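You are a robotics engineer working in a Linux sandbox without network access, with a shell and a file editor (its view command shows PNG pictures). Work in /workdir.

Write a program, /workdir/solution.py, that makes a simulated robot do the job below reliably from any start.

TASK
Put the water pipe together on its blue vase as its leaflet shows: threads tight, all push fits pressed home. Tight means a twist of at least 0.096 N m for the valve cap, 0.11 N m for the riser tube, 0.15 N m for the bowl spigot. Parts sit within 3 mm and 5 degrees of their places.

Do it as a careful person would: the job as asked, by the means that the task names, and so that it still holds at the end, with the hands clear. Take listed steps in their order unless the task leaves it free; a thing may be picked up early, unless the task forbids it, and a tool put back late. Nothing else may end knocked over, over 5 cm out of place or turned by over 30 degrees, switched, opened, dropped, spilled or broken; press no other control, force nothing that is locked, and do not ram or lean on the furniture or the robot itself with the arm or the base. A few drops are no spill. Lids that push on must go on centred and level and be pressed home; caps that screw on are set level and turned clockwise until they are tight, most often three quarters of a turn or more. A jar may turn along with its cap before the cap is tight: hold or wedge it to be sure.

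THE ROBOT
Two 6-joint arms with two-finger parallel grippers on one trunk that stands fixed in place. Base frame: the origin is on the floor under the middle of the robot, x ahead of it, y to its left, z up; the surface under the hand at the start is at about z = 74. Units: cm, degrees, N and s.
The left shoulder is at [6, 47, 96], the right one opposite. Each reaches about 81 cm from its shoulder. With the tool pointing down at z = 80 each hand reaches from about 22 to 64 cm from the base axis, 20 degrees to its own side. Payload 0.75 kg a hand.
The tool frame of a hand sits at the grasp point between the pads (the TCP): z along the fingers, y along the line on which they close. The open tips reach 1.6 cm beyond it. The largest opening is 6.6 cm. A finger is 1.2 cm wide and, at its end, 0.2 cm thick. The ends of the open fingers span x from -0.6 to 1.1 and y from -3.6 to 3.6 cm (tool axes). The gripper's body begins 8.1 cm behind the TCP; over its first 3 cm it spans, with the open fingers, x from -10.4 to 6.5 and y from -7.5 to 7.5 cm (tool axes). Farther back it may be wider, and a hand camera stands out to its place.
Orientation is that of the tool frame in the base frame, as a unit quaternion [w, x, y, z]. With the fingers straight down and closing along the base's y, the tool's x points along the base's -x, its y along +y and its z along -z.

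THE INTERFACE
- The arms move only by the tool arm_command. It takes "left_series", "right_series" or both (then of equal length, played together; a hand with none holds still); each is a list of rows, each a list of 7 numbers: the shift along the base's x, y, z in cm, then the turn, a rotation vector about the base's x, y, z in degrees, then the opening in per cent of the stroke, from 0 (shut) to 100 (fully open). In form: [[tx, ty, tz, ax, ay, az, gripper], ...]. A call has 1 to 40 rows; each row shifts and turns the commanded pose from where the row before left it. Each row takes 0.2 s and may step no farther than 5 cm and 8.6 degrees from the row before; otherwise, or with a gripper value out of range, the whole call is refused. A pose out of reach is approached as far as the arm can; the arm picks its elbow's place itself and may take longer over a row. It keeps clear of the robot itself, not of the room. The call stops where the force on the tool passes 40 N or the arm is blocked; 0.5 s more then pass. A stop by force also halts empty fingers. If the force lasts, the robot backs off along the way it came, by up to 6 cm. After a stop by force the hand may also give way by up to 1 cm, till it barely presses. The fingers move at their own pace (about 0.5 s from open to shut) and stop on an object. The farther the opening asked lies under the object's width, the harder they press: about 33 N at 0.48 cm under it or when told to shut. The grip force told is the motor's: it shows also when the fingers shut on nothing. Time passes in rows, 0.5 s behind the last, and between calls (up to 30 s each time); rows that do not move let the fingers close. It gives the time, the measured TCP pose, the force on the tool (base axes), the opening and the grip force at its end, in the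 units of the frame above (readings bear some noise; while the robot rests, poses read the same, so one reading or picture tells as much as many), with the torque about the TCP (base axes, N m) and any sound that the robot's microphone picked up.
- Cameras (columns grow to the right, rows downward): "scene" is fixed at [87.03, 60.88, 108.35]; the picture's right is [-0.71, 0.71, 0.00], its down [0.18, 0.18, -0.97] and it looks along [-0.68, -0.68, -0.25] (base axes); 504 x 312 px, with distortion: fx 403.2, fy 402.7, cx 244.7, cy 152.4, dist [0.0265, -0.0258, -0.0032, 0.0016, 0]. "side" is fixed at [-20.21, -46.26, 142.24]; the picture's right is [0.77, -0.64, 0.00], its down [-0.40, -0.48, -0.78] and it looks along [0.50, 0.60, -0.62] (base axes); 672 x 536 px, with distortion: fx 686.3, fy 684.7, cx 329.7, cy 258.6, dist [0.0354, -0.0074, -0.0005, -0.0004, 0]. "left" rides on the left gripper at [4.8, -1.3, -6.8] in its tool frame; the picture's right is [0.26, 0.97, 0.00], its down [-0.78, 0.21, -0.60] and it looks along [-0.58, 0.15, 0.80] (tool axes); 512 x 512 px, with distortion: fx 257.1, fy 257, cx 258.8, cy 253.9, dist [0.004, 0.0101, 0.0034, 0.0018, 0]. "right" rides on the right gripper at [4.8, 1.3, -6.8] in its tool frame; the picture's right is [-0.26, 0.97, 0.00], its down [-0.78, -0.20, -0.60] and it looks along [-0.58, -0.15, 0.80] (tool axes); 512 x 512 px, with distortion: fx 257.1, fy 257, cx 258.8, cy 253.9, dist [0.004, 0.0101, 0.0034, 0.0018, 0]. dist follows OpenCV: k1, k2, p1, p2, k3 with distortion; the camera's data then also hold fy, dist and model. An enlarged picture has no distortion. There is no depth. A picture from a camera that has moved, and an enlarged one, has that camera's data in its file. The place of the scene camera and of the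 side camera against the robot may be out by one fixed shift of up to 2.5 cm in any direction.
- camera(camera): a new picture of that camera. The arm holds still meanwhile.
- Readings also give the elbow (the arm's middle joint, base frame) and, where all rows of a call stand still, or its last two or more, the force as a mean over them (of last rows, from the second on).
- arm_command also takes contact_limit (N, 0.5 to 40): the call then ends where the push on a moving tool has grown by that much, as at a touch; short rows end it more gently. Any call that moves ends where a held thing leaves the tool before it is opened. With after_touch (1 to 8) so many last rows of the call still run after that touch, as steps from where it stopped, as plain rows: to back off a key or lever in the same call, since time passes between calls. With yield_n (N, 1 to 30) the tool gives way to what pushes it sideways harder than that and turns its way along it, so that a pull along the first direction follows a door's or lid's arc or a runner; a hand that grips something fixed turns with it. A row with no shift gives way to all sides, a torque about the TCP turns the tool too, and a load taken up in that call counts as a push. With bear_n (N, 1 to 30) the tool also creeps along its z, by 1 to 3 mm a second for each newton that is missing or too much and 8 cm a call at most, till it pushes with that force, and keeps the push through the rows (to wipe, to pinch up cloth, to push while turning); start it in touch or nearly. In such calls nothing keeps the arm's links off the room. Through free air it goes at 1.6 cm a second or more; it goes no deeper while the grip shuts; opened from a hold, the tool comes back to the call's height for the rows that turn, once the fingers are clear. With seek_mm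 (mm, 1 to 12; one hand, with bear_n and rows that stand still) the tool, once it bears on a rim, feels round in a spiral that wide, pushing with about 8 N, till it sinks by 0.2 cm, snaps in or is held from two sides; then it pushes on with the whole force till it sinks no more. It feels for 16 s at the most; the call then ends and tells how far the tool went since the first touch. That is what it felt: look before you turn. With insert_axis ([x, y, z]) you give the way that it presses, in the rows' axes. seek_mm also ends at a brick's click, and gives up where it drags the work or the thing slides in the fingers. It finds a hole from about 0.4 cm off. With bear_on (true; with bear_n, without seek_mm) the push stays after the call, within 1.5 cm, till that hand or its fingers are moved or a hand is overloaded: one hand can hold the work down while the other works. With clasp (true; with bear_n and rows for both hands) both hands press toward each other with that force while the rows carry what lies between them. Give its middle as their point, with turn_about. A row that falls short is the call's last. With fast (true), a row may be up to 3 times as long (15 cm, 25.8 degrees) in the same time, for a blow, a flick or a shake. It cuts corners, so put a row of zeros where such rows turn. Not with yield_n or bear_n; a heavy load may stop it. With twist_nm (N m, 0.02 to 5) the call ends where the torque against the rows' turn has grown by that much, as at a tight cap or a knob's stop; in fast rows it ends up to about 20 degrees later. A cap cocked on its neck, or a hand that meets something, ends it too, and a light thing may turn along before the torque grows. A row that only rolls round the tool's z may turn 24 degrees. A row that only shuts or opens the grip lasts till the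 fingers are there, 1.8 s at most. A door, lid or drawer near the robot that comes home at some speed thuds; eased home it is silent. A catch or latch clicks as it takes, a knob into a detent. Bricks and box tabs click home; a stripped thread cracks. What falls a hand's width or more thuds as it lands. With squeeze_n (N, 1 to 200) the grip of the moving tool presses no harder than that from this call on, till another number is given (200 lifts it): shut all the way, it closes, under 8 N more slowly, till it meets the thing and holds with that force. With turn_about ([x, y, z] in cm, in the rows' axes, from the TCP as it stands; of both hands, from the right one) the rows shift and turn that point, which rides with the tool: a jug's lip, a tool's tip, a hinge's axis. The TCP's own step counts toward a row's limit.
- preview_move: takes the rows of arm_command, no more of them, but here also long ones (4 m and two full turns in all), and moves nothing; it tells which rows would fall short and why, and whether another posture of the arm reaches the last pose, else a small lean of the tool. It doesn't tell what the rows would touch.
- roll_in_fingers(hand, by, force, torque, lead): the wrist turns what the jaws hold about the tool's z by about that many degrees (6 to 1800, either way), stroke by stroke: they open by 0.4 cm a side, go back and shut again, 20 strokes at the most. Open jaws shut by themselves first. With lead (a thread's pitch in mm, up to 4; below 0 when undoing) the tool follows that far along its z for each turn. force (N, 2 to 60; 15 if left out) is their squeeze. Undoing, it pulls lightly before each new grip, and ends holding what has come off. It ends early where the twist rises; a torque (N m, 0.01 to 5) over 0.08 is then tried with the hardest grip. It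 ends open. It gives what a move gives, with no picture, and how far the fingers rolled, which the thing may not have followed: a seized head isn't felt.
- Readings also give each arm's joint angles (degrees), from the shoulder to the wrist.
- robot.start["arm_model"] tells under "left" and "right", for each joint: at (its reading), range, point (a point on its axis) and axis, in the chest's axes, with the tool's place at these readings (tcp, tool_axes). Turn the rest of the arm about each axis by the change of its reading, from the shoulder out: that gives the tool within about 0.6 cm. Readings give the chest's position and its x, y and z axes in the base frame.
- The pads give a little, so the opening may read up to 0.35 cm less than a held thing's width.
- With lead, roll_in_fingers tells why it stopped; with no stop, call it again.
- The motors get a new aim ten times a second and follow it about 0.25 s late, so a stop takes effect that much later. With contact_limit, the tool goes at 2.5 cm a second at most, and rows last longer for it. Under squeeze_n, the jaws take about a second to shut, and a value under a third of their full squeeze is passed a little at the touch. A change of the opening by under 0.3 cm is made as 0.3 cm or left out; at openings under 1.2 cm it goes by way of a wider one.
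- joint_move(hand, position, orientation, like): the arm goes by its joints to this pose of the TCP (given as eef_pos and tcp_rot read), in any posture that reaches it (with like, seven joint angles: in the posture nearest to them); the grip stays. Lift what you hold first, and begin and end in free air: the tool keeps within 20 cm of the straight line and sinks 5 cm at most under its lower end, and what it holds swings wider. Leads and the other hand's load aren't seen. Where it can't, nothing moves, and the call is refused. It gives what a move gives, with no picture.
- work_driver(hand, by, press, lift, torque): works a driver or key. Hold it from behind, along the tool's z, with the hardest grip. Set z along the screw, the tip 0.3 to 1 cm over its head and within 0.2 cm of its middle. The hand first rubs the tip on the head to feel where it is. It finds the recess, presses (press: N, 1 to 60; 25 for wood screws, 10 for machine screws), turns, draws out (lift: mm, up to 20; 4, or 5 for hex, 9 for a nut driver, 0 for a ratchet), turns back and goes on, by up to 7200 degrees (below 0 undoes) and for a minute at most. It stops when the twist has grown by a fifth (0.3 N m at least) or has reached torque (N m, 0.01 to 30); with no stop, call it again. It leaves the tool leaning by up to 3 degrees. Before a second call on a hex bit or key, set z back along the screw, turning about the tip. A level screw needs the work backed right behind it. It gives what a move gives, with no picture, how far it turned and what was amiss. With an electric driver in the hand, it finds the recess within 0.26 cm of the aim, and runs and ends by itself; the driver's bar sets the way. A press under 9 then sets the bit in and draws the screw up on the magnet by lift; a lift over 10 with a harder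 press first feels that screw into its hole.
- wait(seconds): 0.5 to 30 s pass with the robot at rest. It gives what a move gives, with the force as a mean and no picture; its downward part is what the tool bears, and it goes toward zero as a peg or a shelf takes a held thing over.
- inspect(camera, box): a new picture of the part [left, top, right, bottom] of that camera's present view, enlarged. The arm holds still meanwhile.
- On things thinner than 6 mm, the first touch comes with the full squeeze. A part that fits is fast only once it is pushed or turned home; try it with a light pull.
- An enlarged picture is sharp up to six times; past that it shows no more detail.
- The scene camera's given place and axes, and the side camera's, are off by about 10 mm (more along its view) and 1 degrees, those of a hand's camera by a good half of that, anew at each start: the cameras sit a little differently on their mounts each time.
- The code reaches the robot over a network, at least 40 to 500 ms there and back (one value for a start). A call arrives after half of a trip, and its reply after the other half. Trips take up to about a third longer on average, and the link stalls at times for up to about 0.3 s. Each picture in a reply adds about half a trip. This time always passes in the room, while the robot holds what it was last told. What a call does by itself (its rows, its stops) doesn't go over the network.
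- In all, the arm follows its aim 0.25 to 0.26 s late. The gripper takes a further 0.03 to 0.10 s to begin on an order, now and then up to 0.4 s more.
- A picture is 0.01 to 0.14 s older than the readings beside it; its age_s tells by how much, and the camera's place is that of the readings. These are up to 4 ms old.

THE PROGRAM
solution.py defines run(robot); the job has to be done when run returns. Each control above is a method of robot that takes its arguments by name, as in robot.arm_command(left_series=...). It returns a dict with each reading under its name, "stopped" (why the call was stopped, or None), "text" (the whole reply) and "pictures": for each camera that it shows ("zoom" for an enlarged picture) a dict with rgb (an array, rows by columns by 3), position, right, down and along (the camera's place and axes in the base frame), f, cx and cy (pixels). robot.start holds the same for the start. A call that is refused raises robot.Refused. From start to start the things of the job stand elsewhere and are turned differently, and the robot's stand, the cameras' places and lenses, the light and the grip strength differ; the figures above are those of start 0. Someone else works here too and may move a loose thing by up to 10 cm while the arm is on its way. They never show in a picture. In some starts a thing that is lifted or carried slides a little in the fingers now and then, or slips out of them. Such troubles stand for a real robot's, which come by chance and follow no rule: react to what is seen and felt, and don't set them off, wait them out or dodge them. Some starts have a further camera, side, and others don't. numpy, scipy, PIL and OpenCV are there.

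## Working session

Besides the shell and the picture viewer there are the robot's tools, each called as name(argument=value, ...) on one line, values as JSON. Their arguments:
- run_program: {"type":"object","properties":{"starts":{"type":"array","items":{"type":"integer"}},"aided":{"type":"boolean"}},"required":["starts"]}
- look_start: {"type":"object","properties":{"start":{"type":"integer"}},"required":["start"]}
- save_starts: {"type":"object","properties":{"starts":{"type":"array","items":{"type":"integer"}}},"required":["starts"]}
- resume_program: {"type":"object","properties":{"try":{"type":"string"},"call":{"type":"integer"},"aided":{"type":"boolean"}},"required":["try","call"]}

Start 0 reads:
time: 0.0
left_eef_pos: [26.23, 12.44, 108.78]
left_tcp_rot: [-0.006, 0.002, 1.0, 0.01]
left_force: [0.5, 0.2, 0.2]
left_wrist_torque: [0.0, 0.02, 0.0]
left_width: 6.6
left_grip_force: 0.0
left_joint angles: [59.6, 9.4, 0.0, 72.7, 0.1, 99.2, 59.4]
left_elbow: [11.51, 37.71, 124.6]
right_eef_pos: [33.35, -11.37, 100.89]
right_tcp_rot: [-0.007, -0.002, 1.0, -0.009]
right_force: [0.2, 0.7, 0.5]
right_wrist_torque: [-0.05, 0.03, -0.02]
right_width: 6.6
right_grip_force: 0.1
right_joint angles: [52.5, 19.0, 0.0, 74.0, 0.1, 88.3, 52.2]
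right_elbow: [15.41, -34.8, 122.4]
chest position: [0.01, -0.01, 96.0]
chest axes: [[1.0, -0.0002, 0.0], [0.0002, 1.0, 0.0], [0.0, 0.0, 1.0]]
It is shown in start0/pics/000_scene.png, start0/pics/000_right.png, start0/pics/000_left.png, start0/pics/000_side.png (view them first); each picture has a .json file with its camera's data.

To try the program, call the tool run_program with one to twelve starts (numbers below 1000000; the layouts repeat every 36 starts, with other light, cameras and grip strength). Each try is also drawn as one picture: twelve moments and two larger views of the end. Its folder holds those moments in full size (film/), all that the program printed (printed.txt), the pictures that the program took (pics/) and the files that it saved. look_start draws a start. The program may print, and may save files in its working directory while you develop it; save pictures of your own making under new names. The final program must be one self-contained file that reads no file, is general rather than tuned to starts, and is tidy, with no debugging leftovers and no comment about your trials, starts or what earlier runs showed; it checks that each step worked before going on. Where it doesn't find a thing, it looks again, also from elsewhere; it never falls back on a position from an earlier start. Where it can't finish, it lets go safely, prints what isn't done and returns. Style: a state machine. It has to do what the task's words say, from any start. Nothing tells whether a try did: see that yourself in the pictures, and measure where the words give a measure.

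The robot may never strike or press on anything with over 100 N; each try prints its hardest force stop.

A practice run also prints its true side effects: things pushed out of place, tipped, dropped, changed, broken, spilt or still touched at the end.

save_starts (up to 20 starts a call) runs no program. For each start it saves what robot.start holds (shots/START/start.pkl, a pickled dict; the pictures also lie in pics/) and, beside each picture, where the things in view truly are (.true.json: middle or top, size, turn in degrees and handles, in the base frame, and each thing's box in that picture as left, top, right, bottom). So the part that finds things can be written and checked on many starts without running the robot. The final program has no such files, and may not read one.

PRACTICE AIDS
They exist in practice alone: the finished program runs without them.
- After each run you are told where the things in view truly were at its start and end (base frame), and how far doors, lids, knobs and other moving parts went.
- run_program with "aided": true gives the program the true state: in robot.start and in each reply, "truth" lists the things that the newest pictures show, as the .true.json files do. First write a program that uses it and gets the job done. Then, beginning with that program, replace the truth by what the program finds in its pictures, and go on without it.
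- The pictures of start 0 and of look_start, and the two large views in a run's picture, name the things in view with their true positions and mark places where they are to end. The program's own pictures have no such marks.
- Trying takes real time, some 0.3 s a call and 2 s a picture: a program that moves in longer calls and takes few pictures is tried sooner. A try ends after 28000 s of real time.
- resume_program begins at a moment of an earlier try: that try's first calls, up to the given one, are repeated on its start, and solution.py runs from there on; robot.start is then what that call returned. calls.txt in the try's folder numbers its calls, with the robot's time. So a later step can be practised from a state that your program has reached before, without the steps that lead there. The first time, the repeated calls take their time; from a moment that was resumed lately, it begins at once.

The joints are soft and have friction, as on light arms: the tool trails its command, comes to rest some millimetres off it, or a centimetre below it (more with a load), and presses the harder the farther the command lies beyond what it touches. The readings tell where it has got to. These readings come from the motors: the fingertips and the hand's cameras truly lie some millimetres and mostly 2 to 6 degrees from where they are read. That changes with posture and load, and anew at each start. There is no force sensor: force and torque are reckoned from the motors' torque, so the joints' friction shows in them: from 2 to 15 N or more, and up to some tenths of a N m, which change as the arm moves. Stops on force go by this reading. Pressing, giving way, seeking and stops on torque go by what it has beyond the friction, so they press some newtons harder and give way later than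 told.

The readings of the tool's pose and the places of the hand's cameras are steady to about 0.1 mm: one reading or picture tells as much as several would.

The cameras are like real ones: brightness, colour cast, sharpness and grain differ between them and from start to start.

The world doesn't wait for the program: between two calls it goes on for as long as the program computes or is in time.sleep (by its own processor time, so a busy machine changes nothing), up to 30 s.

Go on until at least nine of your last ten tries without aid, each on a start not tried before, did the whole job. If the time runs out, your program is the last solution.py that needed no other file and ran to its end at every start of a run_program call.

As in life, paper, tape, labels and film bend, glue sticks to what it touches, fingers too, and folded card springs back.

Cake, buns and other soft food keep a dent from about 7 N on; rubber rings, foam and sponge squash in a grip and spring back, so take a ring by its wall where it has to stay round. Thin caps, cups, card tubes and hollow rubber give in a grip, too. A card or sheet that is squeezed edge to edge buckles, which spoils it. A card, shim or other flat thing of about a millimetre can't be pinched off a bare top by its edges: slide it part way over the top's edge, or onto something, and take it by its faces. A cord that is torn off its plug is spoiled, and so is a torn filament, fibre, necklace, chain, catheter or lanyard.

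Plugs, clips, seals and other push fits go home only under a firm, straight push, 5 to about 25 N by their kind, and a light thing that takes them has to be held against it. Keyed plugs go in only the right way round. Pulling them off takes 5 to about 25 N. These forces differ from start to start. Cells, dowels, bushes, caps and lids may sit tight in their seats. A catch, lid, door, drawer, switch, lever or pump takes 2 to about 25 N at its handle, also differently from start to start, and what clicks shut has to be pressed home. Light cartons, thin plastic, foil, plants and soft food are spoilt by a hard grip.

```bash
cd /workdir; ls -laR . | head -50; cat start0/pics/*.json | head -150; nproc; free -g
```

```text
.:
total 16
drwxr-xr-x  4 agent agent 4096 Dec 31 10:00 .
drwxr-xr-x 22 root  root  4096 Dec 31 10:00 ..
drwxr-xr-x  2 agent agent 4096 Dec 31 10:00 pics
drwxr-xr-x  3 agent agent 4096 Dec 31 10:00 start0

./pics:
total 8
drwxr-xr-x 2 agent agent 4096 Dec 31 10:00 .
drwxr-xr-x 4 agent agent 4096 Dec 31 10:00 ..

./start0:
total 12
drwxr-xr-x 3 agent agent 4096 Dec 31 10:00 .
drwxr-xr-x 4 agent agent 4096 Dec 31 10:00 ..
drwxr-xr-x 2 agent agent 4096 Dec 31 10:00 pics

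./start0/pics:
total 1628
drwxr-xr-x 2 agent agent   4096 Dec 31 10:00 .
drwxr-xr-x 3 agent agent   4096 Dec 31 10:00 ..
-rw-r--r-- 1 agent agent    269 Jan  1  1970 000_left.json
-rw-r--r-- 1 agent agent 385086 Jan  1  1970 000_left.png
-rw-r--r-- 1 agent agent    274 Jan  1  1970 000_right.json
-rw-r--r-- 1 agent agent 383587 Jan  1  1970 000_right.png
-rw-r--r-- 1 agent agent    274 Jan  1  1970 000_scene.json
-rw-r--r-- 1 agent agent 261288 Jan  1  1970 000_scene.png
-rw-r--r-- 1 agent agent    277 Jan  1  1970 000_side.json
-rw-r--r-- 1 agent agent 605234 Jan  1  1970 000_side.png
{"position": [21.6, 11.02, 115.59], "right": [-0.2525, 0.9673, 0.0212], "down": [0.7833, 0.1915, 0.5915], "along": [0.5681, 0.166, -0.806], "f": 257.1, "cx": 258.8, "cy": 253.9, "fy": 257.0, "dist": [0.004, 0.0101, 0.0034, 0.0018, 0], "model": "radial", "age_s": 0.073}{"position": [28.61, -9.98, 107.58], "right": [0.2522, 0.9674, -0.0204], "down": [0.7847, -0.1921, 0.5894], "along": [0.5663, -0.1646, -0.8076], "f": 257.1, "cx": 258.8, "cy": 253.9, "fy": 257.0, "dist": [0.004, 0.0101, 0.0034, 0.0018, 0], "model": "radial", "age_s": 0.073}{"position": [87.03, 60.88, 108.35], "right": [-0.7083, 0.7059, 0.0], "down": [0.1799, 0.1805, -0.967], "along": [-0.6826, -0.6849, -0.2548], "f": 403.2, "cx": 244.7, "cy": 152.4, "fy": 402.7, "dist": [0.0265, -0.0258, -0.0032, 0.0016, 0], "model": "radial", "age_s": 0.071}{"position": [-20.21, -46.26, 142.24], "right": [0.7659, -0.6429, 0.0], "down": [-0.4017, -0.4786, -0.7807], "along": [0.5019, 0.598, -0.6249], "f": 686.3, "cx": 329.7, "cy": 258.6, "fy": 684.7, "dist": [0.0354, -0.0074, -0.0005, -0.0004, 0], "model": "radial", "age_s": 0.074}2
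               total        used        free      shared  buff/cache   available
Mem:               3           0           3           0           0           3
Swap:              0           0           0
```

View /workdir/start0/pics/000_scene.png

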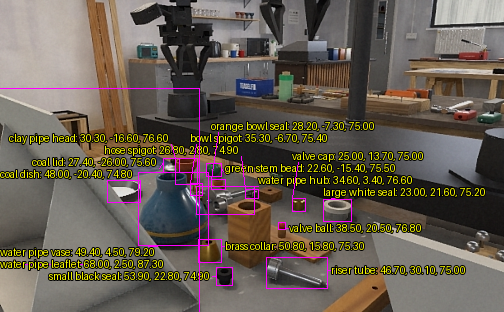

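View /workdir/start0/pics/000_side.png

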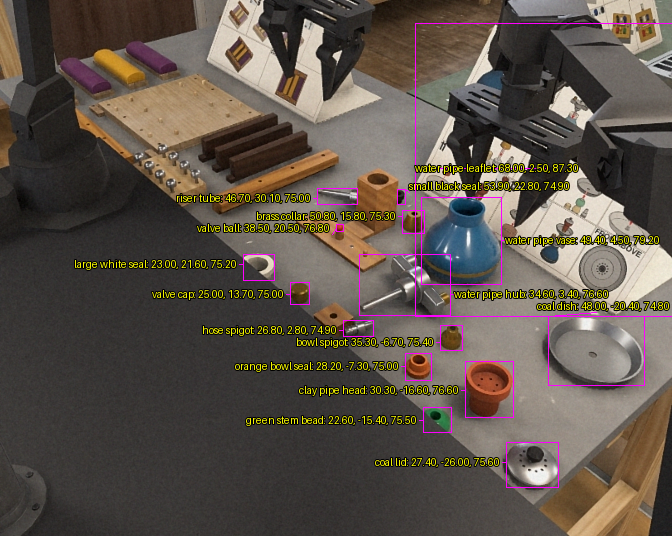

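View /workdir/start0/pics/000_left.png

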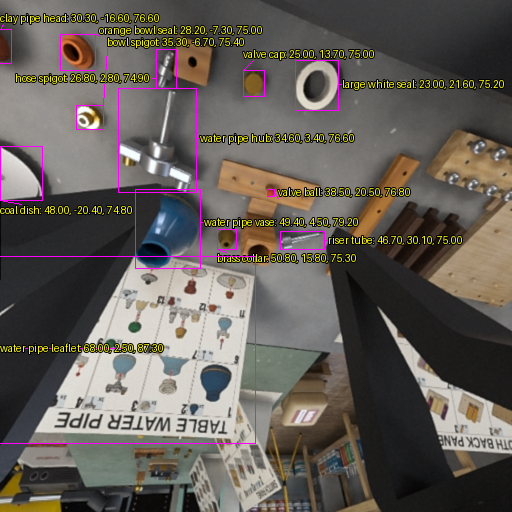

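View /workdir/start0/pics/000_right.png

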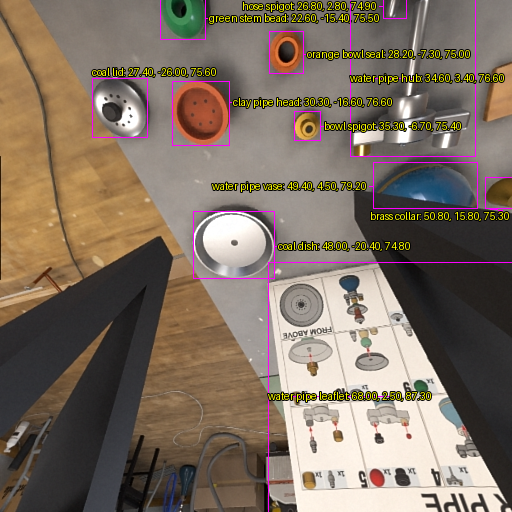

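save_starts(starts=[0,1,2,3,4,5,6,7,8,9,10,11,12,13,14,15,16,17,18,19])

```text
shots/0: start.pkl, pics/000_scene.true.json, pics/000_right.true.json, pics/000_left.true.json, pics/000_side.true.json
shots/1: start.pkl, pics/000_scene.true.json, pics/000_right.true.json, pics/000_left.true.json, pics/000_side.true.json
shots/2: start.pkl, pics/000_scene.true.json, pics/000_right.true.json, pics/000_left.true.json, pics/000_side.true.json
shots/3: start.pkl, pics/000_scene.true.json, pics/000_right.true.json, pics/000_left.true.json, pics/000_side.true.json
shots/4: start.pkl, pics/000_scene.true.json, pics/000_right.true.json, pics/000_left.true.json, pics/000_side.true.json
shots/5: start.pkl, pics/000_scene.true.json, pics/000_right.true.json, pics/000_left.true.json, pics/000_side.true.json
shots/6: start.pkl, pics/000_scene.true.json, pics/000_right.true.json, pics/000_left.true.json, pics/000_side.true.json
shots/7: start.pkl, pics/000_scene.true.json, pics/000_right.true.json, pics/000_left.true.json, pics/000_side.true.json
shots/8: start.pkl, pics/000_scene.true.json, pics/000_right.true.json, pics/000_left.true.json, pics/000_side.true.json
shots/9: start.pkl, pics/000_scene.true.json, pics/000_right.true.json, pics/000_left.true.json, pics/000_side.true.json
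shots/10: start.pkl, pics/000_scene.true.json, pics/000_right.true.json, pics/000_left.true.json, pics/000_side.true.json
shots/11: start.pkl, pics/000_scene.true.json, pics/000_right.true.json, pics/000_left.true.json, pics/000_side.true.json
shots/12: start.pkl, pics/000_scene.true.json, pics/000_right.true.json, pics/000_left.true.json, pics/000_side.true.json
shots/13: start.pkl, pics/000_scene.true.json, pics/000_right.true.json, pics/000_left.true.json, pics/000_side.true.json
shots/14: start.pkl, pics/000_scene.true.json, pics/000_right.true.json, pics/000_left.true.json, pics/000_side.true.json
shots/15: start.pkl, pics/000_scene.true.json, pics/000_right.true.json, pics/000_left.true.json, pics/000_side.true.json
shots/16: start.pkl, pics/000_scene.true.json, pics/000_right.true.json, pics/000_left.true.json, pics/000_side.true.json
shots/17: start.pkl, pics/000_scene.true.json, pics/000_right.true.json, pics/000_left.true.json, pics/000_side.true.json
shots/18: start.pkl, pics/000_scene.true.json, pics/000_right.true.json, pics/000_left.true.json, pics/000_side.true.json
shots/19: start.pkl, pics/000_scene.true.json, pics/000_right.true.json, pics/000_left.true.json, pics/000_side.true.json
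```

```bash
cd /workdir; ls -R shots | head -40; python3 -c "import sys,cv2,scipy,numpy;print(sys.version,cv2.__version__,scipy.__version__,numpy.__version__)"; pip list 2>/dev/null
```

```text
shots:
0
1
10
11
12
13
14
15
16
17
18
19
2
3
4
5
6
7
8
9

shots/0:
pics
start.pkl

shots/0/pics:
000_left.json
000_left.png
000_left.true.json
000_right.json
000_right.png
000_right.true.json
000_scene.json
000_scene.png
000_scene.true.json
000_side.json
000_side.png
000_side.true.json

3.13.15 (main, Aug  5 2026, 12:25:43) [GCC 15.3.0] 4.12.0 1.16.1 2.3.5
```

```bash
cd /workdir; cat shots/0/pics/000_side.true.json; echo; python3 - <<'E'
import pickle
s=pickle.load(open('shots/0/start.pkl','rb'))
for k,v in s.items():
    if k=='pictures':
        for c,p in v.items(): print(c,{a:(b if a!='rgb' else b.shape) for a,b in p.items()})
    else: print(k,':',v)
E
python3 -c "
import pkgutil
print([m.name for m in pkgutil.iter_modules() if 'site-packages' in str(m.module_finder)])"; which gcc g++ cc clang
```

```text
{"time_s": 0.0, "things": [{"name": "water pipe vase", "centre": [49.4, 4.5, 79.2], "size": [12.2, 12.2, 10.5], "yaw": 179.0, "tilt": 0, "foot_top_z": [74.0, 84.5], "box": [421, 197, 501, 284]}, {"name": "valve ball", "centre": [38.5, 20.5, 76.8], "size": [1.2, 1.2, 1.2], "yaw": -90.0, "tilt": 0, "foot_top_z": [76.2, 77.4], "box": [336, 224, 343, 231]}, {"name": "brass collar", "centre": [50.8, 15.8, 75.3], "size": [3.6, 3.6, 2.6], "yaw": -3.0, "tilt": 0, "foot_top_z": [74.0, 76.6], "box": [402, 210, 424, 233]}, {"name": "green stem bead", "centre": [22.6, -15.4, 75.5], "size": [3.9, 3.9, 3.0], "yaw": 27.0, "tilt": 0, "foot_top_z": [74.0, 77.0], "box": [423, 407, 451, 432]}, {"name": "coal dish", "centre": [48.0, -20.4, 74.8], "size": [12.0, 12.0, 1.6], "yaw": -86.0, "tilt":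 0, "foot_top_z": [74.0, 75.6], "box": [548, 316, 644, 385]}, {"name": "coal lid", "centre": [27.4, -26.0, 75.6], "size": [5.6, 5.6, 3.3], "yaw": 111.0, "tilt": 0, "foot_top_z": [74.0, 77.3], "box": [506, 442, 558, 487]}, {"name": "large white seal", "centre": [23.0, 21.6, 75.2], "size": [5.3, 5.3, 2.5], "yaw": 116.0, "tilt": 0, "foot_top_z": [74.0, 76.5], "box": [243, 254, 274, 280]}, {"name": "water pipe hub", "centre": [34.6, 3.4, 76.6], "size": [10.8, 5.2, 12.1], "yaw": 83.0, "tilt": 90, "foot_top_z": [73.2, 80.0], "box": [359, 254, 450, 315]}, {"name": "valve cap", "centre": [25.0, 13.7, 75.0], "size": [2.6, 2.6, 2.0], "yaw": 55.0, "tilt": 0, "foot_top_z": [74.0, 76.0], "box": [290, 282, 309, 304]}, {"name": "small black seal", "centre": [53.9, 22.8, 74.9], "size": [2.3, 2.3, 1.8], "yaw": -12.0, "tilt": 0, "foot_top_z": [74.0, 75.8], "box": [397, 189, 405, 204]}, {"name": "hose spigot", "centre": [26.8, 2.8, 74.9], "size": [1.9, 1.9, 4.1], "yaw": 163.0, "tilt": 90, "foot_top_z": [74.0, 75.9], "box": [343, 320, 373, 336]}, {"name": "riser tube", "centre": [46.7, 30.1, 75.0], "size": [2.8, 2.8, 8.4], "yaw": 163.0, "tilt": 99, "foot_top_z": [72.8, 77.2], "box": [317, 188, 357, 204]}, {"name": "bowl spigot", "centre": [35.3, -6.7, 75.4], "size": [2.7, 2.7, 2.8], "yaw": -5.0, "tilt": 0, "foot_top_z": [74.0, 76.8], "box": [440, 325, 462, 350]}, {"name": "orange bowl seal", "centre": [28.2, -7.3, 75.0], "size": [3.2, 3.2, 2.0], "yaw": 17.0, "tilt": 0, "foot_top_z": [74.0, 76.0], "box": [405, 353, 431, 380]}, {"name": "clay pipe head", "centre": [30.3, -16.6, 76.6], "size": [5.4, 5.4, 5.2], "yaw": -99.0, "tilt": 0, "foot_top_z": [74.0, 79.2], "box": [465, 361, 513, 417]}, {"name": "water pipe leaflet", "centre": [68.0, 2.5, 87.3], "size": [42.0, 19.3, 26.5], "yaw": -93.0, "tilt":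 0, "foot_top_z": [74.0, 100.5], "box": [415, 23, 680, 316]}]}
stopped : None
text : time: 0.0
left_eef_pos: [26.23, 12.44, 108.78]
left_tcp_rot: [-0.006, 0.002, 1.0, 0.01]
left_force: [0.5, 0.2, 0.2]
left_wrist_torque: [0.0, 0.02, 0.0]
left_width: 6.6
left_grip_force: 0.0
left_joint angles: [59.6, 9.4, 0.0, 72.7, 0.1, 99.2, 59.4]
left_elbow: [11.51, 37.71, 124.6]
right_eef_pos: [33.35, -11.37, 100.89]
right_tcp_rot: [-0.007, -0.002, 1.0, -0.009]
right_force: [0.2, 0.7, 0.5]
right_wrist_torque: [-0.05, 0.03, -0.02]
right_width: 6.6
right_grip_force: 0.1
right_joint angles: [52.5, 19.0, 0.0, 74.0, 0.1, 88.3, 52.2]
right_elbow: [15.41, -34.8, 122.4]
chest position: [0.01, -0.01, 96.0]
chest axes: [[1.0, -0.0002, 0.0], [0.0002, 1.0, 0.0], [0.0, 0.0, 1.0]]
time : 0.0
left_eef_pos : [26.23, 12.44, 108.78]
left_tcp_rot : [-0.006, 0.002, 1.0, 0.01]
left_force : [0.5, 0.2, 0.2]
left_wrist_torque : [0.0, 0.02, 0.0]
left_width : 6.6
left_grip_force : 0.0
left_joint angles : [59.6, 9.4, 0.0, 72.7, 0.1, 99.2, 59.4]
left_elbow : [11.51, 37.71, 124.6]
right_eef_pos : [33.35, -11.37, 100.89]
right_tcp_rot : [-0.007, -0.002, 1.0, -0.009]
right_force : [0.2, 0.7, 0.5]
right_wrist_torque : [-0.05, 0.03, -0.02]
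right_width : 6.6
right_grip_force : 0.1
right_joint angles : [52.5, 19.0, 0.0, 74.0, 0.1, 88.3, 52.2]
right_elbow : [15.41, -34.8, 122.4]
chest position : [0.01, -0.01, 96.0]
chest axes : [[1.0, -0.0002, 0.0], [0.0002, 1.0, 0.0], [0.0, 0.0, 1.0]]
scene {'position': array([ 87.03,  60.88, 108.35]), 'right': array([-0.7083,  0.7059,  0.    ]), 'down': array([ 0.1799,  0.1805, -0.967 ]), 'along': array([-0.6826, -0.6849, -0.2548]), 'f': 403.2, 'cx': 244.7, 'cy': 152.4, 'fy': 402.7, 'dist': array([ 0.0265, -0.0258, -0.0032,  0.0016,  0.    ]), 'model': 'radial', 'age_s': 0.071, 'rgb': (312, 504, 3)}
right {'position': array([ 28.61,  -9.98, 107.58]), 'right': array([ 0.2522,  0.9674, -0.0204]), 'down': array([ 0.7847, -0.1921,  0.5894]), 'along': array([ 0.5663, -0.1646, -0.8076]), 'f': 257.1, 'cx': 258.8, 'cy': 253.9, 'fy': 257.0, 'dist': array([0.004 , 0.0101, 0.0034, 0.0018, 0.    ]), 'model': 'radial', 'age_s': 0.073, 'rgb': (512, 512, 3)}
left {'position': array([ 21.6 ,  11.02, 115.59]), 'right': array([-0.2525,  0.9673,  0.0212]), 'down': array([0.7833, 0.1915, 0.5915]), 'along': array([ 0.5681,  0.166 , -0.806 ]), 'f': 257.1, 'cx': 258.8, 'cy': 253.9, 'fy': 257.0, 'dist': array([0.004 , 0.0101, 0.0034, 0.0018, 0.    ]), 'model': 'radial', 'age_s': 0.073, 'rgb': (512, 512, 3)}
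side {'position': array([-20.21, -46.26, 142.24]), 'right': array([ 0.7659, -0.6429,  0.    ]), 'down': array([-0.4017, -0.4786, -0.7807]), 'along': array([ 0.5019,  0.598 , -0.6249]), 'f': 686.3, 'cx': 329.7, 'cy': 258.6, 'fy': 684.7, 'dist': array([ 0.0354, -0.0074, -0.0005, -0.0004,  0.    ]), 'model': 'radial', 'age_s': 0.074, 'rgb': (536, 672, 3)}
arm_model : {'left': {'at': [59.64, 9.4, 0.0, 72.68, 0.08, 99.2, 59.43], 'range': [[-175.0, 175.0], [-104.0, 70.0], [0.0, 0.0], [2.0, 178.0], [-175.0, 175.0], [-105.0, 126.0], [-175.0, 175.0]], 'point': [[6.0, 47.0, -4.81], [6.0, 47.0, 0.0], [6.0, 47.0, 0.0], [11.45, 37.7, 28.62], [21.46, 20.61, 31.38], [26.47, 12.06, 32.75], [26.33, 12.26, 22.28]], 'axis': [[0.0, 0.0, -1.0], [0.8629, 0.5054, 0.0], [0.0, 0.0, 0.0], [0.8629, 0.5054, 0.0], [-0.5006, 0.8547, -0.1377], [0.863, 0.5053, -0.0014], [0.0125, -0.0187, 0.9997]], 'slides': [False, False, False, False, False, False, False], 'tcp': [26.22, 12.44, 12.78], 'tool_axes': [[-0.9999, 0.0031, 0.0118], [0.0033, 0.9998, 0.0187], [-0.0117, 0.0187, -0.9998]]}, 'right': {'at': [52.47, 19.03, 0.0, 73.99, 0.06, 88.31, 52.18], 'range': [[-175.0, 175.0], [-104.0, 70.0], [0.0, 0.0], [2.0, 178.0], [-175.0, 175.0], [-105.0, 126.0], [-175.0, 175.0]], 'point': [[6.0, -47.0, -4.8], [6.0, -47.0, 0.0], [6.0, -47.0, 0.0], [15.39, -34.78, 26.42], [27.55, -18.94, 25.37], [33.64, -11.02, 24.84], [33.48, -11.21, 14.37]], 'axis': [[0.0, 0.0, 1.0], [-0.7931, 0.6091, 0.0], [0.0, 0.0, 0.0], [-0.7931, 0.6091, 0.0], [0.6083, 0.792, -0.0526], [-0.793, 0.6092, 0.0011], [-0.0149, -0.0177, -0.9997]], 'slides': [False, False, False, False, False, False, False], 'tcp': [33.34, -11.37, 4.87], 'tool_axes': [[-0.9999, -0.0042, 0.0142], [-0.0044, 0.9998, -0.0176], [-0.0141, -0.0177, -0.9997]]}}
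['OpenGL', 'PIL', 'absl', 'etils', 'fsspec', 'glfw', 'importlib_resources', 'mujoco', 'numpy', 'scipy', 'typing_extensions', 'zipp']which: no gcc in (/usr/local/sbin:/usr/local/bin:/usr/sbin:/usr/bin:/sbin:/bin)
which: no g++ in (/usr/local/sbin:/usr/local/bin:/usr/sbin:/usr/bin:/sbin:/bin)
which: no cc in (/usr/local/sbin:/usr/local/bin:/usr/sbin:/usr/bin:/sbin:/bin)
which: no clang in (/usr/local/sbin:/usr/local/bin:/usr/sbin:/usr/bin:/sbin:/bin)
```

save_starts(starts=[20,21,22,23,24,25,26,27,28,29,30,31,32,33,34,35])

```text
shots/20: start.pkl, pics/000_scene.true.json, pics/000_right.true.json, pics/000_left.true.json, pics/000_side.true.json
shots/21: start.pkl, pics/000_scene.true.json, pics/000_right.true.json, pics/000_left.true.json, pics/000_side.true.json
shots/22: start.pkl, pics/000_scene.true.json, pics/000_right.true.json, pics/000_left.true.json, pics/000_side.true.json
shots/23: start.pkl, pics/000_scene.true.json, pics/000_right.true.json, pics/000_left.true.json, pics/000_side.true.json
shots/24: start.pkl, pics/000_scene.true.json, pics/000_right.true.json, pics/000_left.true.json, pics/000_side.true.json
shots/25: start.pkl, pics/000_scene.true.json, pics/000_right.true.json, pics/000_left.true.json, pics/000_side.true.json
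shots/26: start.pkl, pics/000_scene.true.json, pics/000_right.true.json, pics/000_left.true.json, pics/000_side.true.json
shots/27: start.pkl, pics/000_scene.true.json, pics/000_right.true.json, pics/000_left.true.json, pics/000_side.true.json
shots/28: start.pkl, pics/000_scene.true.json, pics/000_right.true.json, pics/000_left.true.json, pics/000_side.true.json
shots/29: start.pkl, pics/000_scene.true.json, pics/000_right.true.json, pics/000_left.true.json, pics/000_side.true.json
shots/30: start.pkl, pics/000_scene.true.json, pics/000_right.true.json, pics/000_left.true.json, pics/000_side.true.json
shots/31: start.pkl, pics/000_scene.true.json, pics/000_right.true.json, pics/000_left.true.json, pics/000_side.true.json
shots/32: start.pkl, pics/000_scene.true.json, pics/000_right.true.json, pics/000_left.true.json, pics/000_side.true.json
shots/33: start.pkl, pics/000_scene.true.json, pics/000_right.true.json, pics/000_left.true.json, pics/000_side.true.json
shots/34: start.pkl, pics/000_scene.true.json, pics/000_right.true.json, pics/000_left.true.json, pics/000_side.true.json
shots/35: start.pkl, pics/000_scene.true.json, pics/000_right.true.json, pics/000_left.true.json, pics/000_side.true.json
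```

look_start(start=1)

```text
time: 0.0
left_eef_pos: [34.74, 23.28, 104.06]
left_tcp_rot: [-0.008, 0.001, 1.0, 0.007]
left_force: [-0.4, 0.0, 0.6]
left_wrist_torque: [-0.02, 0.02, 0.0]
left_width: 6.59
left_grip_force: 0.0
left_joint angles: [39.5, 3.4, 0.0, 89.6, 0.0, 88.2, 39.3]
left_elbow: [11.89, 42.1, 125.62]
right_eef_pos: [34.27, -8.03, 100.66]
right_tcp_rot: [-0.007, -0.004, 1.0, -0.01]
right_force: [0.3, -0.2, 0.2]
right_wrist_torque: [0.0, -0.02, 0.02]
right_width: 6.59
right_grip_force: 0.1
right_joint angles: [54.0, 26.2, 0.0, 63.2, 0.0, 92.0, 53.6]
right_elbow: [16.91, -31.89, 120.3]
chest position: [0.01, -0.0, 96.02]
chest axes: [[1.0, 0.0, 0.0], [0.0, 1.0, 0.0], [0.0, 0.0, 1.0]]
pictures: runs/003_start1/pics/000_scene.png, runs/003_start1/pics/000_right.png, runs/003_start1/pics/000_left.png, runs/003_start1/pics/000_side.png
```

```bash
cd /workdir; python3 - <<'E'
import json,glob,pickle
import numpy as np
T={}
for s in range(36):
    d={}
    for f in glob.glob(f'shots/{s}/pics/*.true.json'):
        for t in json.load(open(f))['things']: d[t['name']]=t
    T[s]=d
names=sorted({n for d in T.values() for n in d})
for n in names:
    L=[T[s][n] for s in T if n in T[s]]
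    c=np.array([t['centre'] for t in L]); sz=np.array([t['size'] for t in L])
    print(n,len(L),c.min(0),c.max(0),sz.min(0),sz.max(0),sorted({t['tilt'] for t in L}))
for s in T:
    print(s,' '.join(f"{n.split()[-2][:3]}{n.split()[-1][:3]}:{T[s][n]['centre'][0]:.0f},{T[s][n]['centre'][1]:.0f}"+(f"@{T[s][n]['yaw']:.0f}" if n in('water pipe hub','hose spigot','riser tube','valve ball','water pipe leaflet','water pipe vase') else '') for n in names if n in T[s]))
E
python3 - <<'E'
from PIL import Image
import os
os.chdir('/workdir')
W=Image.new('RGB',(672*3,536*2))
for i,s in enumerate([0,1,2,3,4,5]):
    W.paste(Image.open(f'shots/{s}/pics/000_side.png'),(i%3*672,i//3*536))
W.save('pics/m0.png')
E
```

```text
bowl spigot 36 [ 25.5 -19.7  75.2] [61.8 29.2 75.7] [2.7 2.7 2.8] [2.7 2.7 2.8] [0, 19, 108]
brass collar 36 [ 21.4 -32.7  75.3] [61.5 24.2 75.3] [3.6 3.6 2.6] [3.6 3.6 2.6] [0]
clay pipe head 36 [ 26.1 -37.3  76.6] [59.4 14.1 76.6] [5.4 5.4 5.2] [5.4 5.4 5.2] [0]
coal dish 36 [ 44.4 -38.5  74.8] [68.1 -2.5 74.8] [12.  12.   1.6] [12.  12.   1.6] [0]
coal lid 36 [ 22.7 -39.1  75.6] [62.2 19.7 75.6] [5.6 5.6 3.3] [5.6 5.6 3.3] [0]
dome stud 23 [27.9 26.6 76.8] [38.1 61.6 76.8] [1.8 1.8 4.8] [1.8 1.8 4.8] [0]
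green stem bead 36 [ 22.6 -40.1  75.5] [66.3 11.7 75.5] [3.9 3.9 3. ] [3.9 3.9 3. ] [0]
hose spigot 36 [ 22.7 -39.7  74.9] [60.6 34.  75.7] [1.9 1.9 4.1] [1.9 1.9 4.1] [90]
large white seal 36 [ 23.  -22.6  75.2] [64.9 33.8 75.2] [5.3 5.3 2.5] [5.3 5.3 2.5] [0]
oak cap rail 11 [40.5 24.9 75.3] [50.5 44.9 75.3] [26.   3.2  2.6] [26.   3.2  2.6] [0]
orange bowl seal 36 [ 21.6 -42.6  75. ] [51.2 20.5 75. ] [3.2 3.2 2. ] [3.2 3.2 2. ] [0]
riser tube 36 [ 22.6 -19.5  75. ] [66.  33.3 78.2] [2.8 2.8 8.4] [2.8 2.8 8.4] [0, 98, 99, 103]
small black seal 36 [ 25.6 -13.4  74.9] [61.6 34.  74.9] [2.3 2.3 1.8] [2.3 2.3 1.8] [0]
valve ball 36 [38.5  0.5 76.8] [53.5 35.5 76.8] [1.2 1.2 1.2] [1.2 1.2 1.2] [0, 10]
valve cap 36 [ 24.5 -20.6  75. ] [63.2 37.3 75. ] [2.6 2.6 2. ] [2.6 2.6 2. ] [0]
water pipe hub 36 [33.4 -2.3 76.6] [72.7 36.1 80.3] [10.8  5.2 12.1] [10.8  5.2 12.1] [0, 90]
water pipe leaflet 1 [68.   2.5 87.3] [68.   2.5 87.3] [42.  19.3 26.5] [42.  19.3 26.5] [0]
water pipe vase 36 [ 40.5 -22.2  79.2] [60.  16.9 79.2] [12.2 12.2 10.5] [12.2 12.2 10.5] [0]
0 bowspi:35,-7 bracol:51,16 piphea:30,-17 coadis:48,-20 coalid:27,-26 stebea:23,-15 hosspi:27,3@163 whisea:23,22 bowsea:28,-7 ristub:47,30@163 blasea:54,23 valbal:38,20@-90 valcap:25,14 piphub:35,3@83 piplea:68,2@-93 pipvas:49,4@179
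1 bowspi:44,8 bracol:44,-2 piphea:38,-25 coadis:62,-22 coalid:46,-11 domstu:33,42 stebea:37,-14 hosspi:35,-6@56 whisea:36,22 bowsea:29,-15 ristub:36,12@-69 blasea:61,29 valbal:48,16@-90 valcap:28,4 piphub:62,14@130 pipvas:60,-5@-42
2 bowspi:32,26 bracol:40,4 piphea:55,14 coadis:57,-2 coalid:28,4 domstu:33,62 stebea:40,-5 hosspi:26,-3@-114 whisea:32,34 bowsea:26,20 ristub:27,15@90 blasea:57,34 valbal:44,36@-90 valcap:40,37 piphub:56,27@-4 pipvas:42,17@-88
3 bowspi:58,8 bracol:34,-32 piphea:46,-36 coadis:61,-38 coalid:36,-24 domstu:33,27 stebea:66,-18 hosspi:43,-11@71 whisea:42,-2 bowsea:35,-42 ristub:65,-3@95 blasea:32,-5 valbal:48,0@-90 valcap:60,-21 piphub:36,12@-138 pipvas:49,-22@-85
4 bowspi:62,-5 bracol:35,-2 piphea:37,-28 coadis:53,-18 coalid:40,-18 stebea:28,-14 hosspi:51,9@18 whisea:32,8 caprai:46,35 bowsea:46,-30 ristub:59,6@142 blasea:36,-10 valbal:44,16@-90 valcap:28,20 piphub:39,24@-172 pipvas:50,-3@92
5 bowspi:46,-17 bracol:31,-9 piphea:32,-18 coadis:58,-20 coalid:34,-26 domstu:28,42 stebea:36,12 hosspi:34,21@70 whisea:42,-8 bowsea:38,0 ristub:38,28@-100 blasea:51,9 valbal:44,16@-90 valcap:58,10 piphub:57,24@-118 pipvas:55,-4@-65
6 bowspi:28,16 bracol:57,-14 piphea:27,-29 coadis:53,-31 coalid:39,-27 stebea:36,-40 hosspi:25,-38@-95 whisea:48,-3 caprai:40,25 bowsea:42,-35 ristub:23,-17@115 blasea:53,19 valbal:38,6@-90 valcap:56,-4 piphub:50,9@72 pipvas:41,-14@-88
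7 bowspi:56,-4 bracol:32,16 piphea:26,-12 coadis:49,-21 coalid:23,20 stebea:34,-16 hosspi:31,22@-119 whisea:23,-2 bowsea:22,-24 ristub:37,33@122 blasea:32,-5 valbal:38,20@-90 valcap:54,15 piphub:50,25@75 pipvas:43,2@-97
8 bowspi:31,15 bracol:38,-13 piphea:43,-30 coadis:57,-36 coalid:27,-14 stebea:31,-28 hosspi:35,6@-101 whisea:37,-6 caprai:46,25 bowsea:40,-38 ristub:37,-20@-60 blasea:27,3 valbal:44,6@-90 valcap:29,23 piphub:43,17@75 pipvas:53,-17@-78
9 bowspi:59,20 bracol:36,-19 piphea:42,-36 coadis:55,-36 coalid:60,-7 domstu:33,32 stebea:60,-21 hosspi:51,-26@24 whisea:40,-2 bowsea:43,-26 ristub:38,17@90 blasea:30,-4 valbal:48,6@-90 valcap:41,10 piphub:54,-2@156 pipvas:47,-16@-178
10 bowspi:34,-2 bracol:39,19 piphea:47,-25 coadis:68,-16 coalid:42,-14 domstu:38,47 stebea:44,8 hosspi:36,-22@-63 whisea:47,33 bowsea:49,-9 ristub:61,25@115 blasea:43,14 valbal:54,20@-90 valcap:43,25 piphub:66,5@152 pipvas:54,3@90
11 bowspi:61,-20 bracol:56,-33 piphea:37,-29 coadis:50,-21 coalid:36,-18 domstu:28,42 stebea:27,-22 hosspi:32,13@-29 whisea:31,-7 bowsea:27,-16 ristub:58,25@57 blasea:34,21 valbal:44,16@-90 valcap:57,10 piphub:46,23@139 pipvas:50,-4@147
12 bowspi:34,-18 bracol:32,-11 piphea:59,-10 coadis:57,-22 coalid:29,-26 stebea:46,-22 hosspi:45,11@94 whisea:65,26 caprai:46,35 bowsea:32,18 ristub:61,-2@-3 blasea:33,-6 valbal:44,16@-90 valcap:39,-14 piphub:58,8@-131 pipvas:45,-2@-96
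13 bowspi:33,-10 bracol:25,-31 piphea:32,-37 coadis:51,-27 coalid:23,-39 stebea:41,-30 hosspi:43,-40@104 whisea:32,1 caprai:40,25 bowsea:22,-18 ristub:33,-19@31 blasea:42,18 valbal:38,6@-90 valcap:26,-2 piphub:46,12@-125 pipvas:50,-7@-63
14 bowspi:51,7 bracol:21,-5 piphea:33,-25 coadis:44,-22 coalid:55,-6 stebea:24,-27 hosspi:30,-5@-175 whisea:32,-16 caprai:40,35 bowsea:25,-18 ristub:41,29@81 blasea:56,7 valbal:38,16@-90 valcap:33,28 piphub:51,21@44 pipvas:41,-2@-91
15 bowspi:28,16 bracol:35,-9 piphea:42,-28 coadis:56,-23 coalid:40,-17 domstu:33,42 stebea:42,-6 hosspi:38,12@-13 whisea:39,2 bowsea:29,-17 ristub:32,25@-110 blasea:29,-4 valbal:44,16@-90 valcap:25,6 piphub:58,13@-1 pipvas:55,-2@77
16 bowspi:34,10 bracol:61,6 piphea:27,-26 coadis:53,-16 coalid:34,-8 domstu:33,42 stebea:43,-20 hosspi:34,-16@44 whisea:37,1 bowsea:27,-9 ristub:45,30@88 blasea:38,17 valbal:44,16@-90 valcap:34,23 piphub:59,22@-177 pipvas:49,-1@-89
17 bowspi:38,-15 bracol:34,-8 piphea:40,-24 coadis:52,-18 coalid:30,-23 domstu:33,42 stebea:26,-15 hosspi:61,5@108 whisea:38,29 bowsea:47,-32 ristub:36,22@-82 blasea:27,6 valbal:44,16@-90 valcap:61,-1 piphub:57,16@179 pipvas:46,-2@-95
18 bowspi:39,-6 bracol:30,17 piphea:29,-9 coadis:56,-22 coalid:38,-14 domstu:28,42 stebea:39,1 hosspi:50,6@-82 whisea:40,-23 bowsea:30,-26 ristub:26,4@-87 blasea:41,28 valbal:44,16@-90 valcap:62,-8 piphub:52,26@68 pipvas:51,-6@80
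19 bowspi:37,11 bracol:41,-28 piphea:36,-19 coadis:54,-29 coalid:62,-7 stebea:45,-2 hosspi:44,14@38 whisea:60,28 caprai:50,35 bowsea:41,5 ristub:35,19@-57 blasea:35,-5 valbal:48,16@-90 valcap:31,13 piphub:66,8@-143 pipvas:49,-13@-90
20 bowspi:49,17 bracol:32,2 piphea:41,-34 coadis:58,-22 coalid:33,-28 domstu:33,37 stebea:38,-6 hosspi:37,23@-110 whisea:56,24 bowsea:36,-12 ristub:28,20@21 blasea:31,12 valbal:44,10@-90 valcap:35,17 piphub:56,13@49 pipvas:50,-6@-11
21 bowspi:56,-16 bracol:37,1 piphea:34,-35 coadis:56,-30 coalid:35,-25 domstu:28,32 stebea:26,-20 hosspi:51,-3@15 whisea:34,-6 bowsea:36,-43 ristub:26,7@-136 blasea:29,17 valbal:44,6@-90 valcap:30,1 piphub:58,10@-162 pipvas:46,-12@-92
22 bowspi:26,-2 bracol:34,24 piphea:41,-15 coadis:58,-14 coalid:40,-7 stebea:36,10 hosspi:30,-16@117 whisea:30,-8 caprai:46,45 bowsea:35,2 ristub:34,17@-140 blasea:55,32 valbal:44,26@-90 valcap:63,15 piphub:33,36@-108 pipvas:50,7@-97
23 bowspi:29,7 bracol:44,-27 piphea:33,-25 coadis:54,-18 coalid:37,-16 domstu:28,42 stebea:35,-7 hosspi:28,-12@-110 whisea:58,-4 bowsea:25,-21 ristub:59,8@68 blasea:34,9 valbal:44,16@-90 valcap:32,18 piphub:56,23@-154 pipvas:45,-3@4
24 bowspi:28,25 bracol:58,-13 piphea:57,-20 coadis:55,-33 coalid:28,-36 domstu:33,32 stebea:26,-16 hosspi:27,15@81 whisea:61,-5 bowsea:39,-27 ristub:28,1@-91 blasea:58,11 valbal:44,6@-90 valcap:58,6 piphub:36,13@-174 pipvas:41,-14@-116
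25 bowspi:47,28 bracol:37,5 piphea:27,-33 coadis:55,-25 coalid:37,-29 domstu:28,42 stebea:39,-7 hosspi:43,0@78 whisea:36,-18 bowsea:26,-19 ristub:38,20@111 blasea:26,-13 valbal:44,16@-90 valcap:36,28 piphub:55,24@58 pipvas:55,-4@-121
26 bowspi:27,-18 bracol:37,-9 piphea:35,-23 coadis:50,-20 coalid:59,-1 stebea:30,-5 hosspi:50,13@-58 whisea:32,14 caprai:46,40 bowsea:48,-9 ristub:25,4@141 blasea:32,1 valbal:44,20@-90 valcap:60,16 piphub:42,29@161 pipvas:46,2@-90
27 bowspi:33,16 bracol:31,-17 piphea:40,-30 coadis:57,-28 coalid:45,-21 domstu:33,37 stebea:29,-25 hosspi:50,4@-41 whisea:64,23 bowsea:37,-23 ristub:40,4@-165 blasea:51,23 valbal:48,10@-90 valcap:42,-13 piphub:68,6@-32 pipvas:52,-8@-92
28 bowspi:26,29 bracol:51,4 piphea:30,-20 coadis:50,-9 coalid:26,3 domstu:28,52 stebea:28,-6 hosspi:31,13@38 whisea:32,21 bowsea:37,-6 ristub:55,14@-11 blasea:57,28 valbal:38,26@-90 valcap:25,23 piphub:46,26@-90 pipvas:40,7@-90
29 bowspi:50,12 bracol:44,18 piphea:50,-23 coadis:68,-16 coalid:52,-12 domstu:38,47 stebea:42,-15 hosspi:38,34@-15 whisea:36,14 bowsea:38,-4 ristub:66,19@38 blasea:41,29 valbal:54,20@-90 valcap:37,24 piphub:73,20@-85 pipvas:56,2@-89
30 bowspi:26,16 bracol:34,4 piphea:34,-6 coadis:54,-14 coalid:42,-11 domstu:33,47 stebea:37,-23 hosspi:26,-19@-137 whisea:31,32 bowsea:36,-12 ristub:33,12@-138 blasea:58,12 valbal:44,20@-87 valcap:60,-2 piphub:52,29@-13 pipvas:48,2@101
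31 bowspi:30,1 bracol:29,-8 piphea:36,-19 coadis:48,-20 coalid:24,-25 stebea:28,-15 hosspi:23,-7@-130 whisea:31,14 caprai:40,40 bowsea:51,-6 ristub:40,31@-101 blasea:50,12 valbal:38,20@-90 valcap:24,12 piphub:54,25@-64 pipvas:40,1@95
32 bowspi:55,18 bracol:23,-17 piphea:40,-24 coadis:51,-14 coalid:31,-20 stebea:30,-10 hosspi:27,26@-9 whisea:32,-3 caprai:40,40 bowsea:23,15 ristub:30,20@-75 blasea:30,9 valbal:38,20@-90 valcap:38,35 piphub:46,20@-90 pipvas:47,3@-46
33 bowspi:26,8 bracol:62,-4 piphea:29,-10 coadis:56,-23 coalid:54,-7 domstu:33,42 stebea:30,-29 hosspi:27,28@163 whisea:34,8 bowsea:42,-25 ristub:29,18@80 blasea:38,26 valbal:44,16@-90 valcap:52,26 piphub:55,11@86 pipvas:43,-5@90
34 bowspi:52,1 bracol:37,-2 piphea:36,-36 coadis:53,-34 coalid:32,-27 domstu:28,32 stebea:32,-19 hosspi:30,3@89 whisea:28,14 bowsea:25,-7 ristub:38,14@-122 blasea:62,-8 valbal:44,6@-90 valcap:51,-4 piphub:55,16@176 pipvas:49,-18@-17
35 bowspi:33,18 bracol:26,0 piphea:28,-10 coadis:60,-24 coalid:39,-20 domstu:33,42 stebea:36,10 hosspi:42,27@4 whisea:60,8 bowsea:28,10 ristub:37,-6@145 blasea:33,25 valbal:44,16@-90 valcap:54,6 piphub:55,20@68 pipvas:52,-5@-18
```

View /workdir/pics/m0.png

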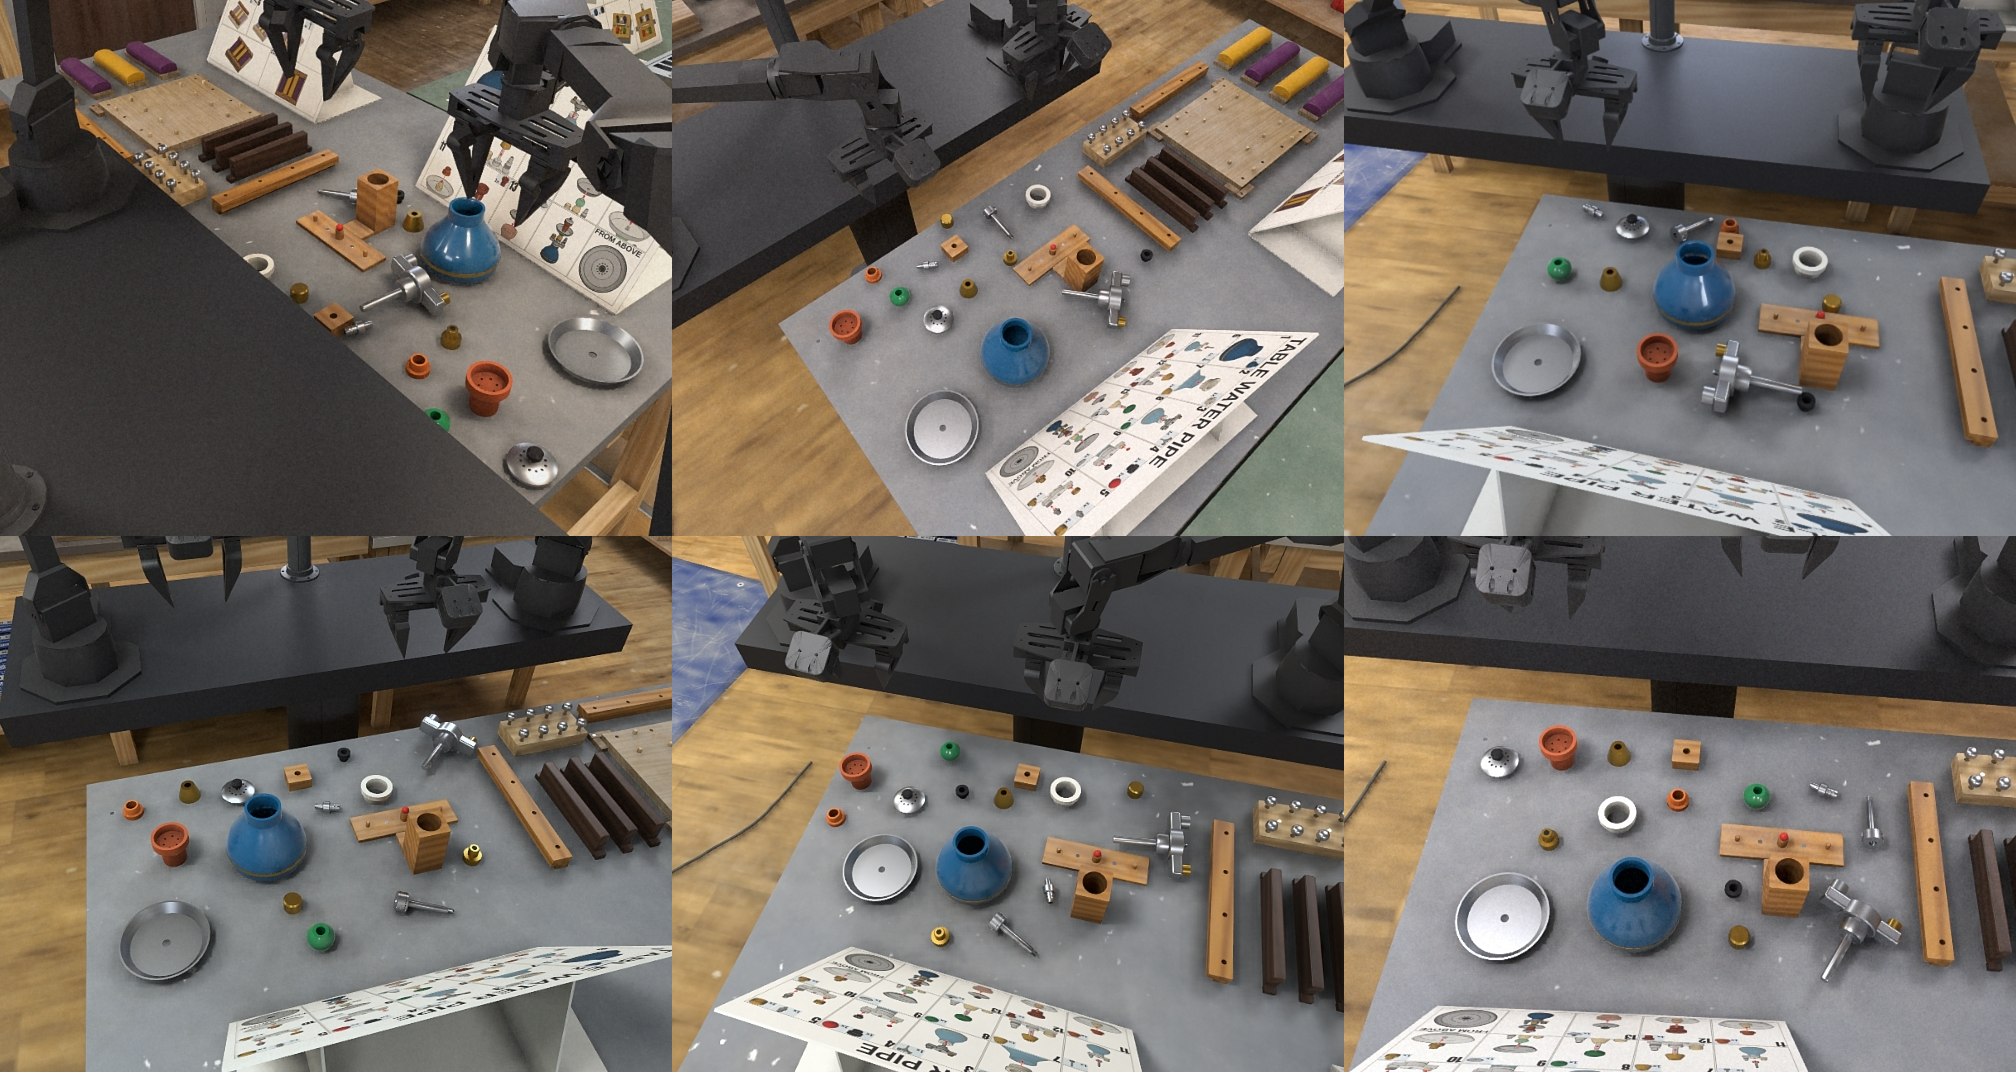

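```bash
cd /workdir; mkdir -p dev; cat > solution.py <<'E'
import numpy as np, time
from scipy.spatial.transform import Rotation as Rot
from PIL import Image
def q2R(q): return Rot.from_quat([q[1],q[2],q[3],q[0]]).as_matrix()
def R2q(R):
    x,y,z,w=Rot.from_matrix(R).as_quat(); return [w,x,y,z]
DOWN=np.diag([-1.,1,-1])
def run(robot):
    s=robot.start
    print([m for m in dir(robot) if not m.startswith('_')])
    def go(hand,p,R,s):
        p0=np.array(s[hand+'_eef_pos']);R0=q2R(s[hand+'_tcp_rot'])
        d=np.array(p)-p0; rv=Rot.from_matrix(R@R0.T).as_rotvec(degrees=True)
        n=int(max(np.linalg.norm(d)/3,np.linalg.norm(rv)/8))+1
        t=time.time()
        r=robot.arm_command(**{hand+'_series':[list(d/n)+list(rv/n)+[100]]*n})
        print(r['text'],list(r.keys()),list(r['pictures'].keys()),time.time()-t)
        return r
    s=go('left',[22,35,108],DOWN,s)
    s=go('right',[40,0,106],Rot.from_euler('y',-50,degrees=True).as_matrix()@DOWN,s)
    t=time.time()
    r=robot.camera(camera='right');print(r['text'],time.time()-t)
    for b in ([100,0,500,330],[130,150,320,300],[290,150,480,300],[130,20,320,170],[290,20,480,170]):
        t=time.time()
        r=robot.inspect(camera='right',box=b);print(r['text'],time.time()-t)
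        print({k:(v if k!='rgb' else v.shape) for k,v in r['pictures']['zoom'].items()})
    print(r.get('truth'))
E
```

```text
(no output)
```

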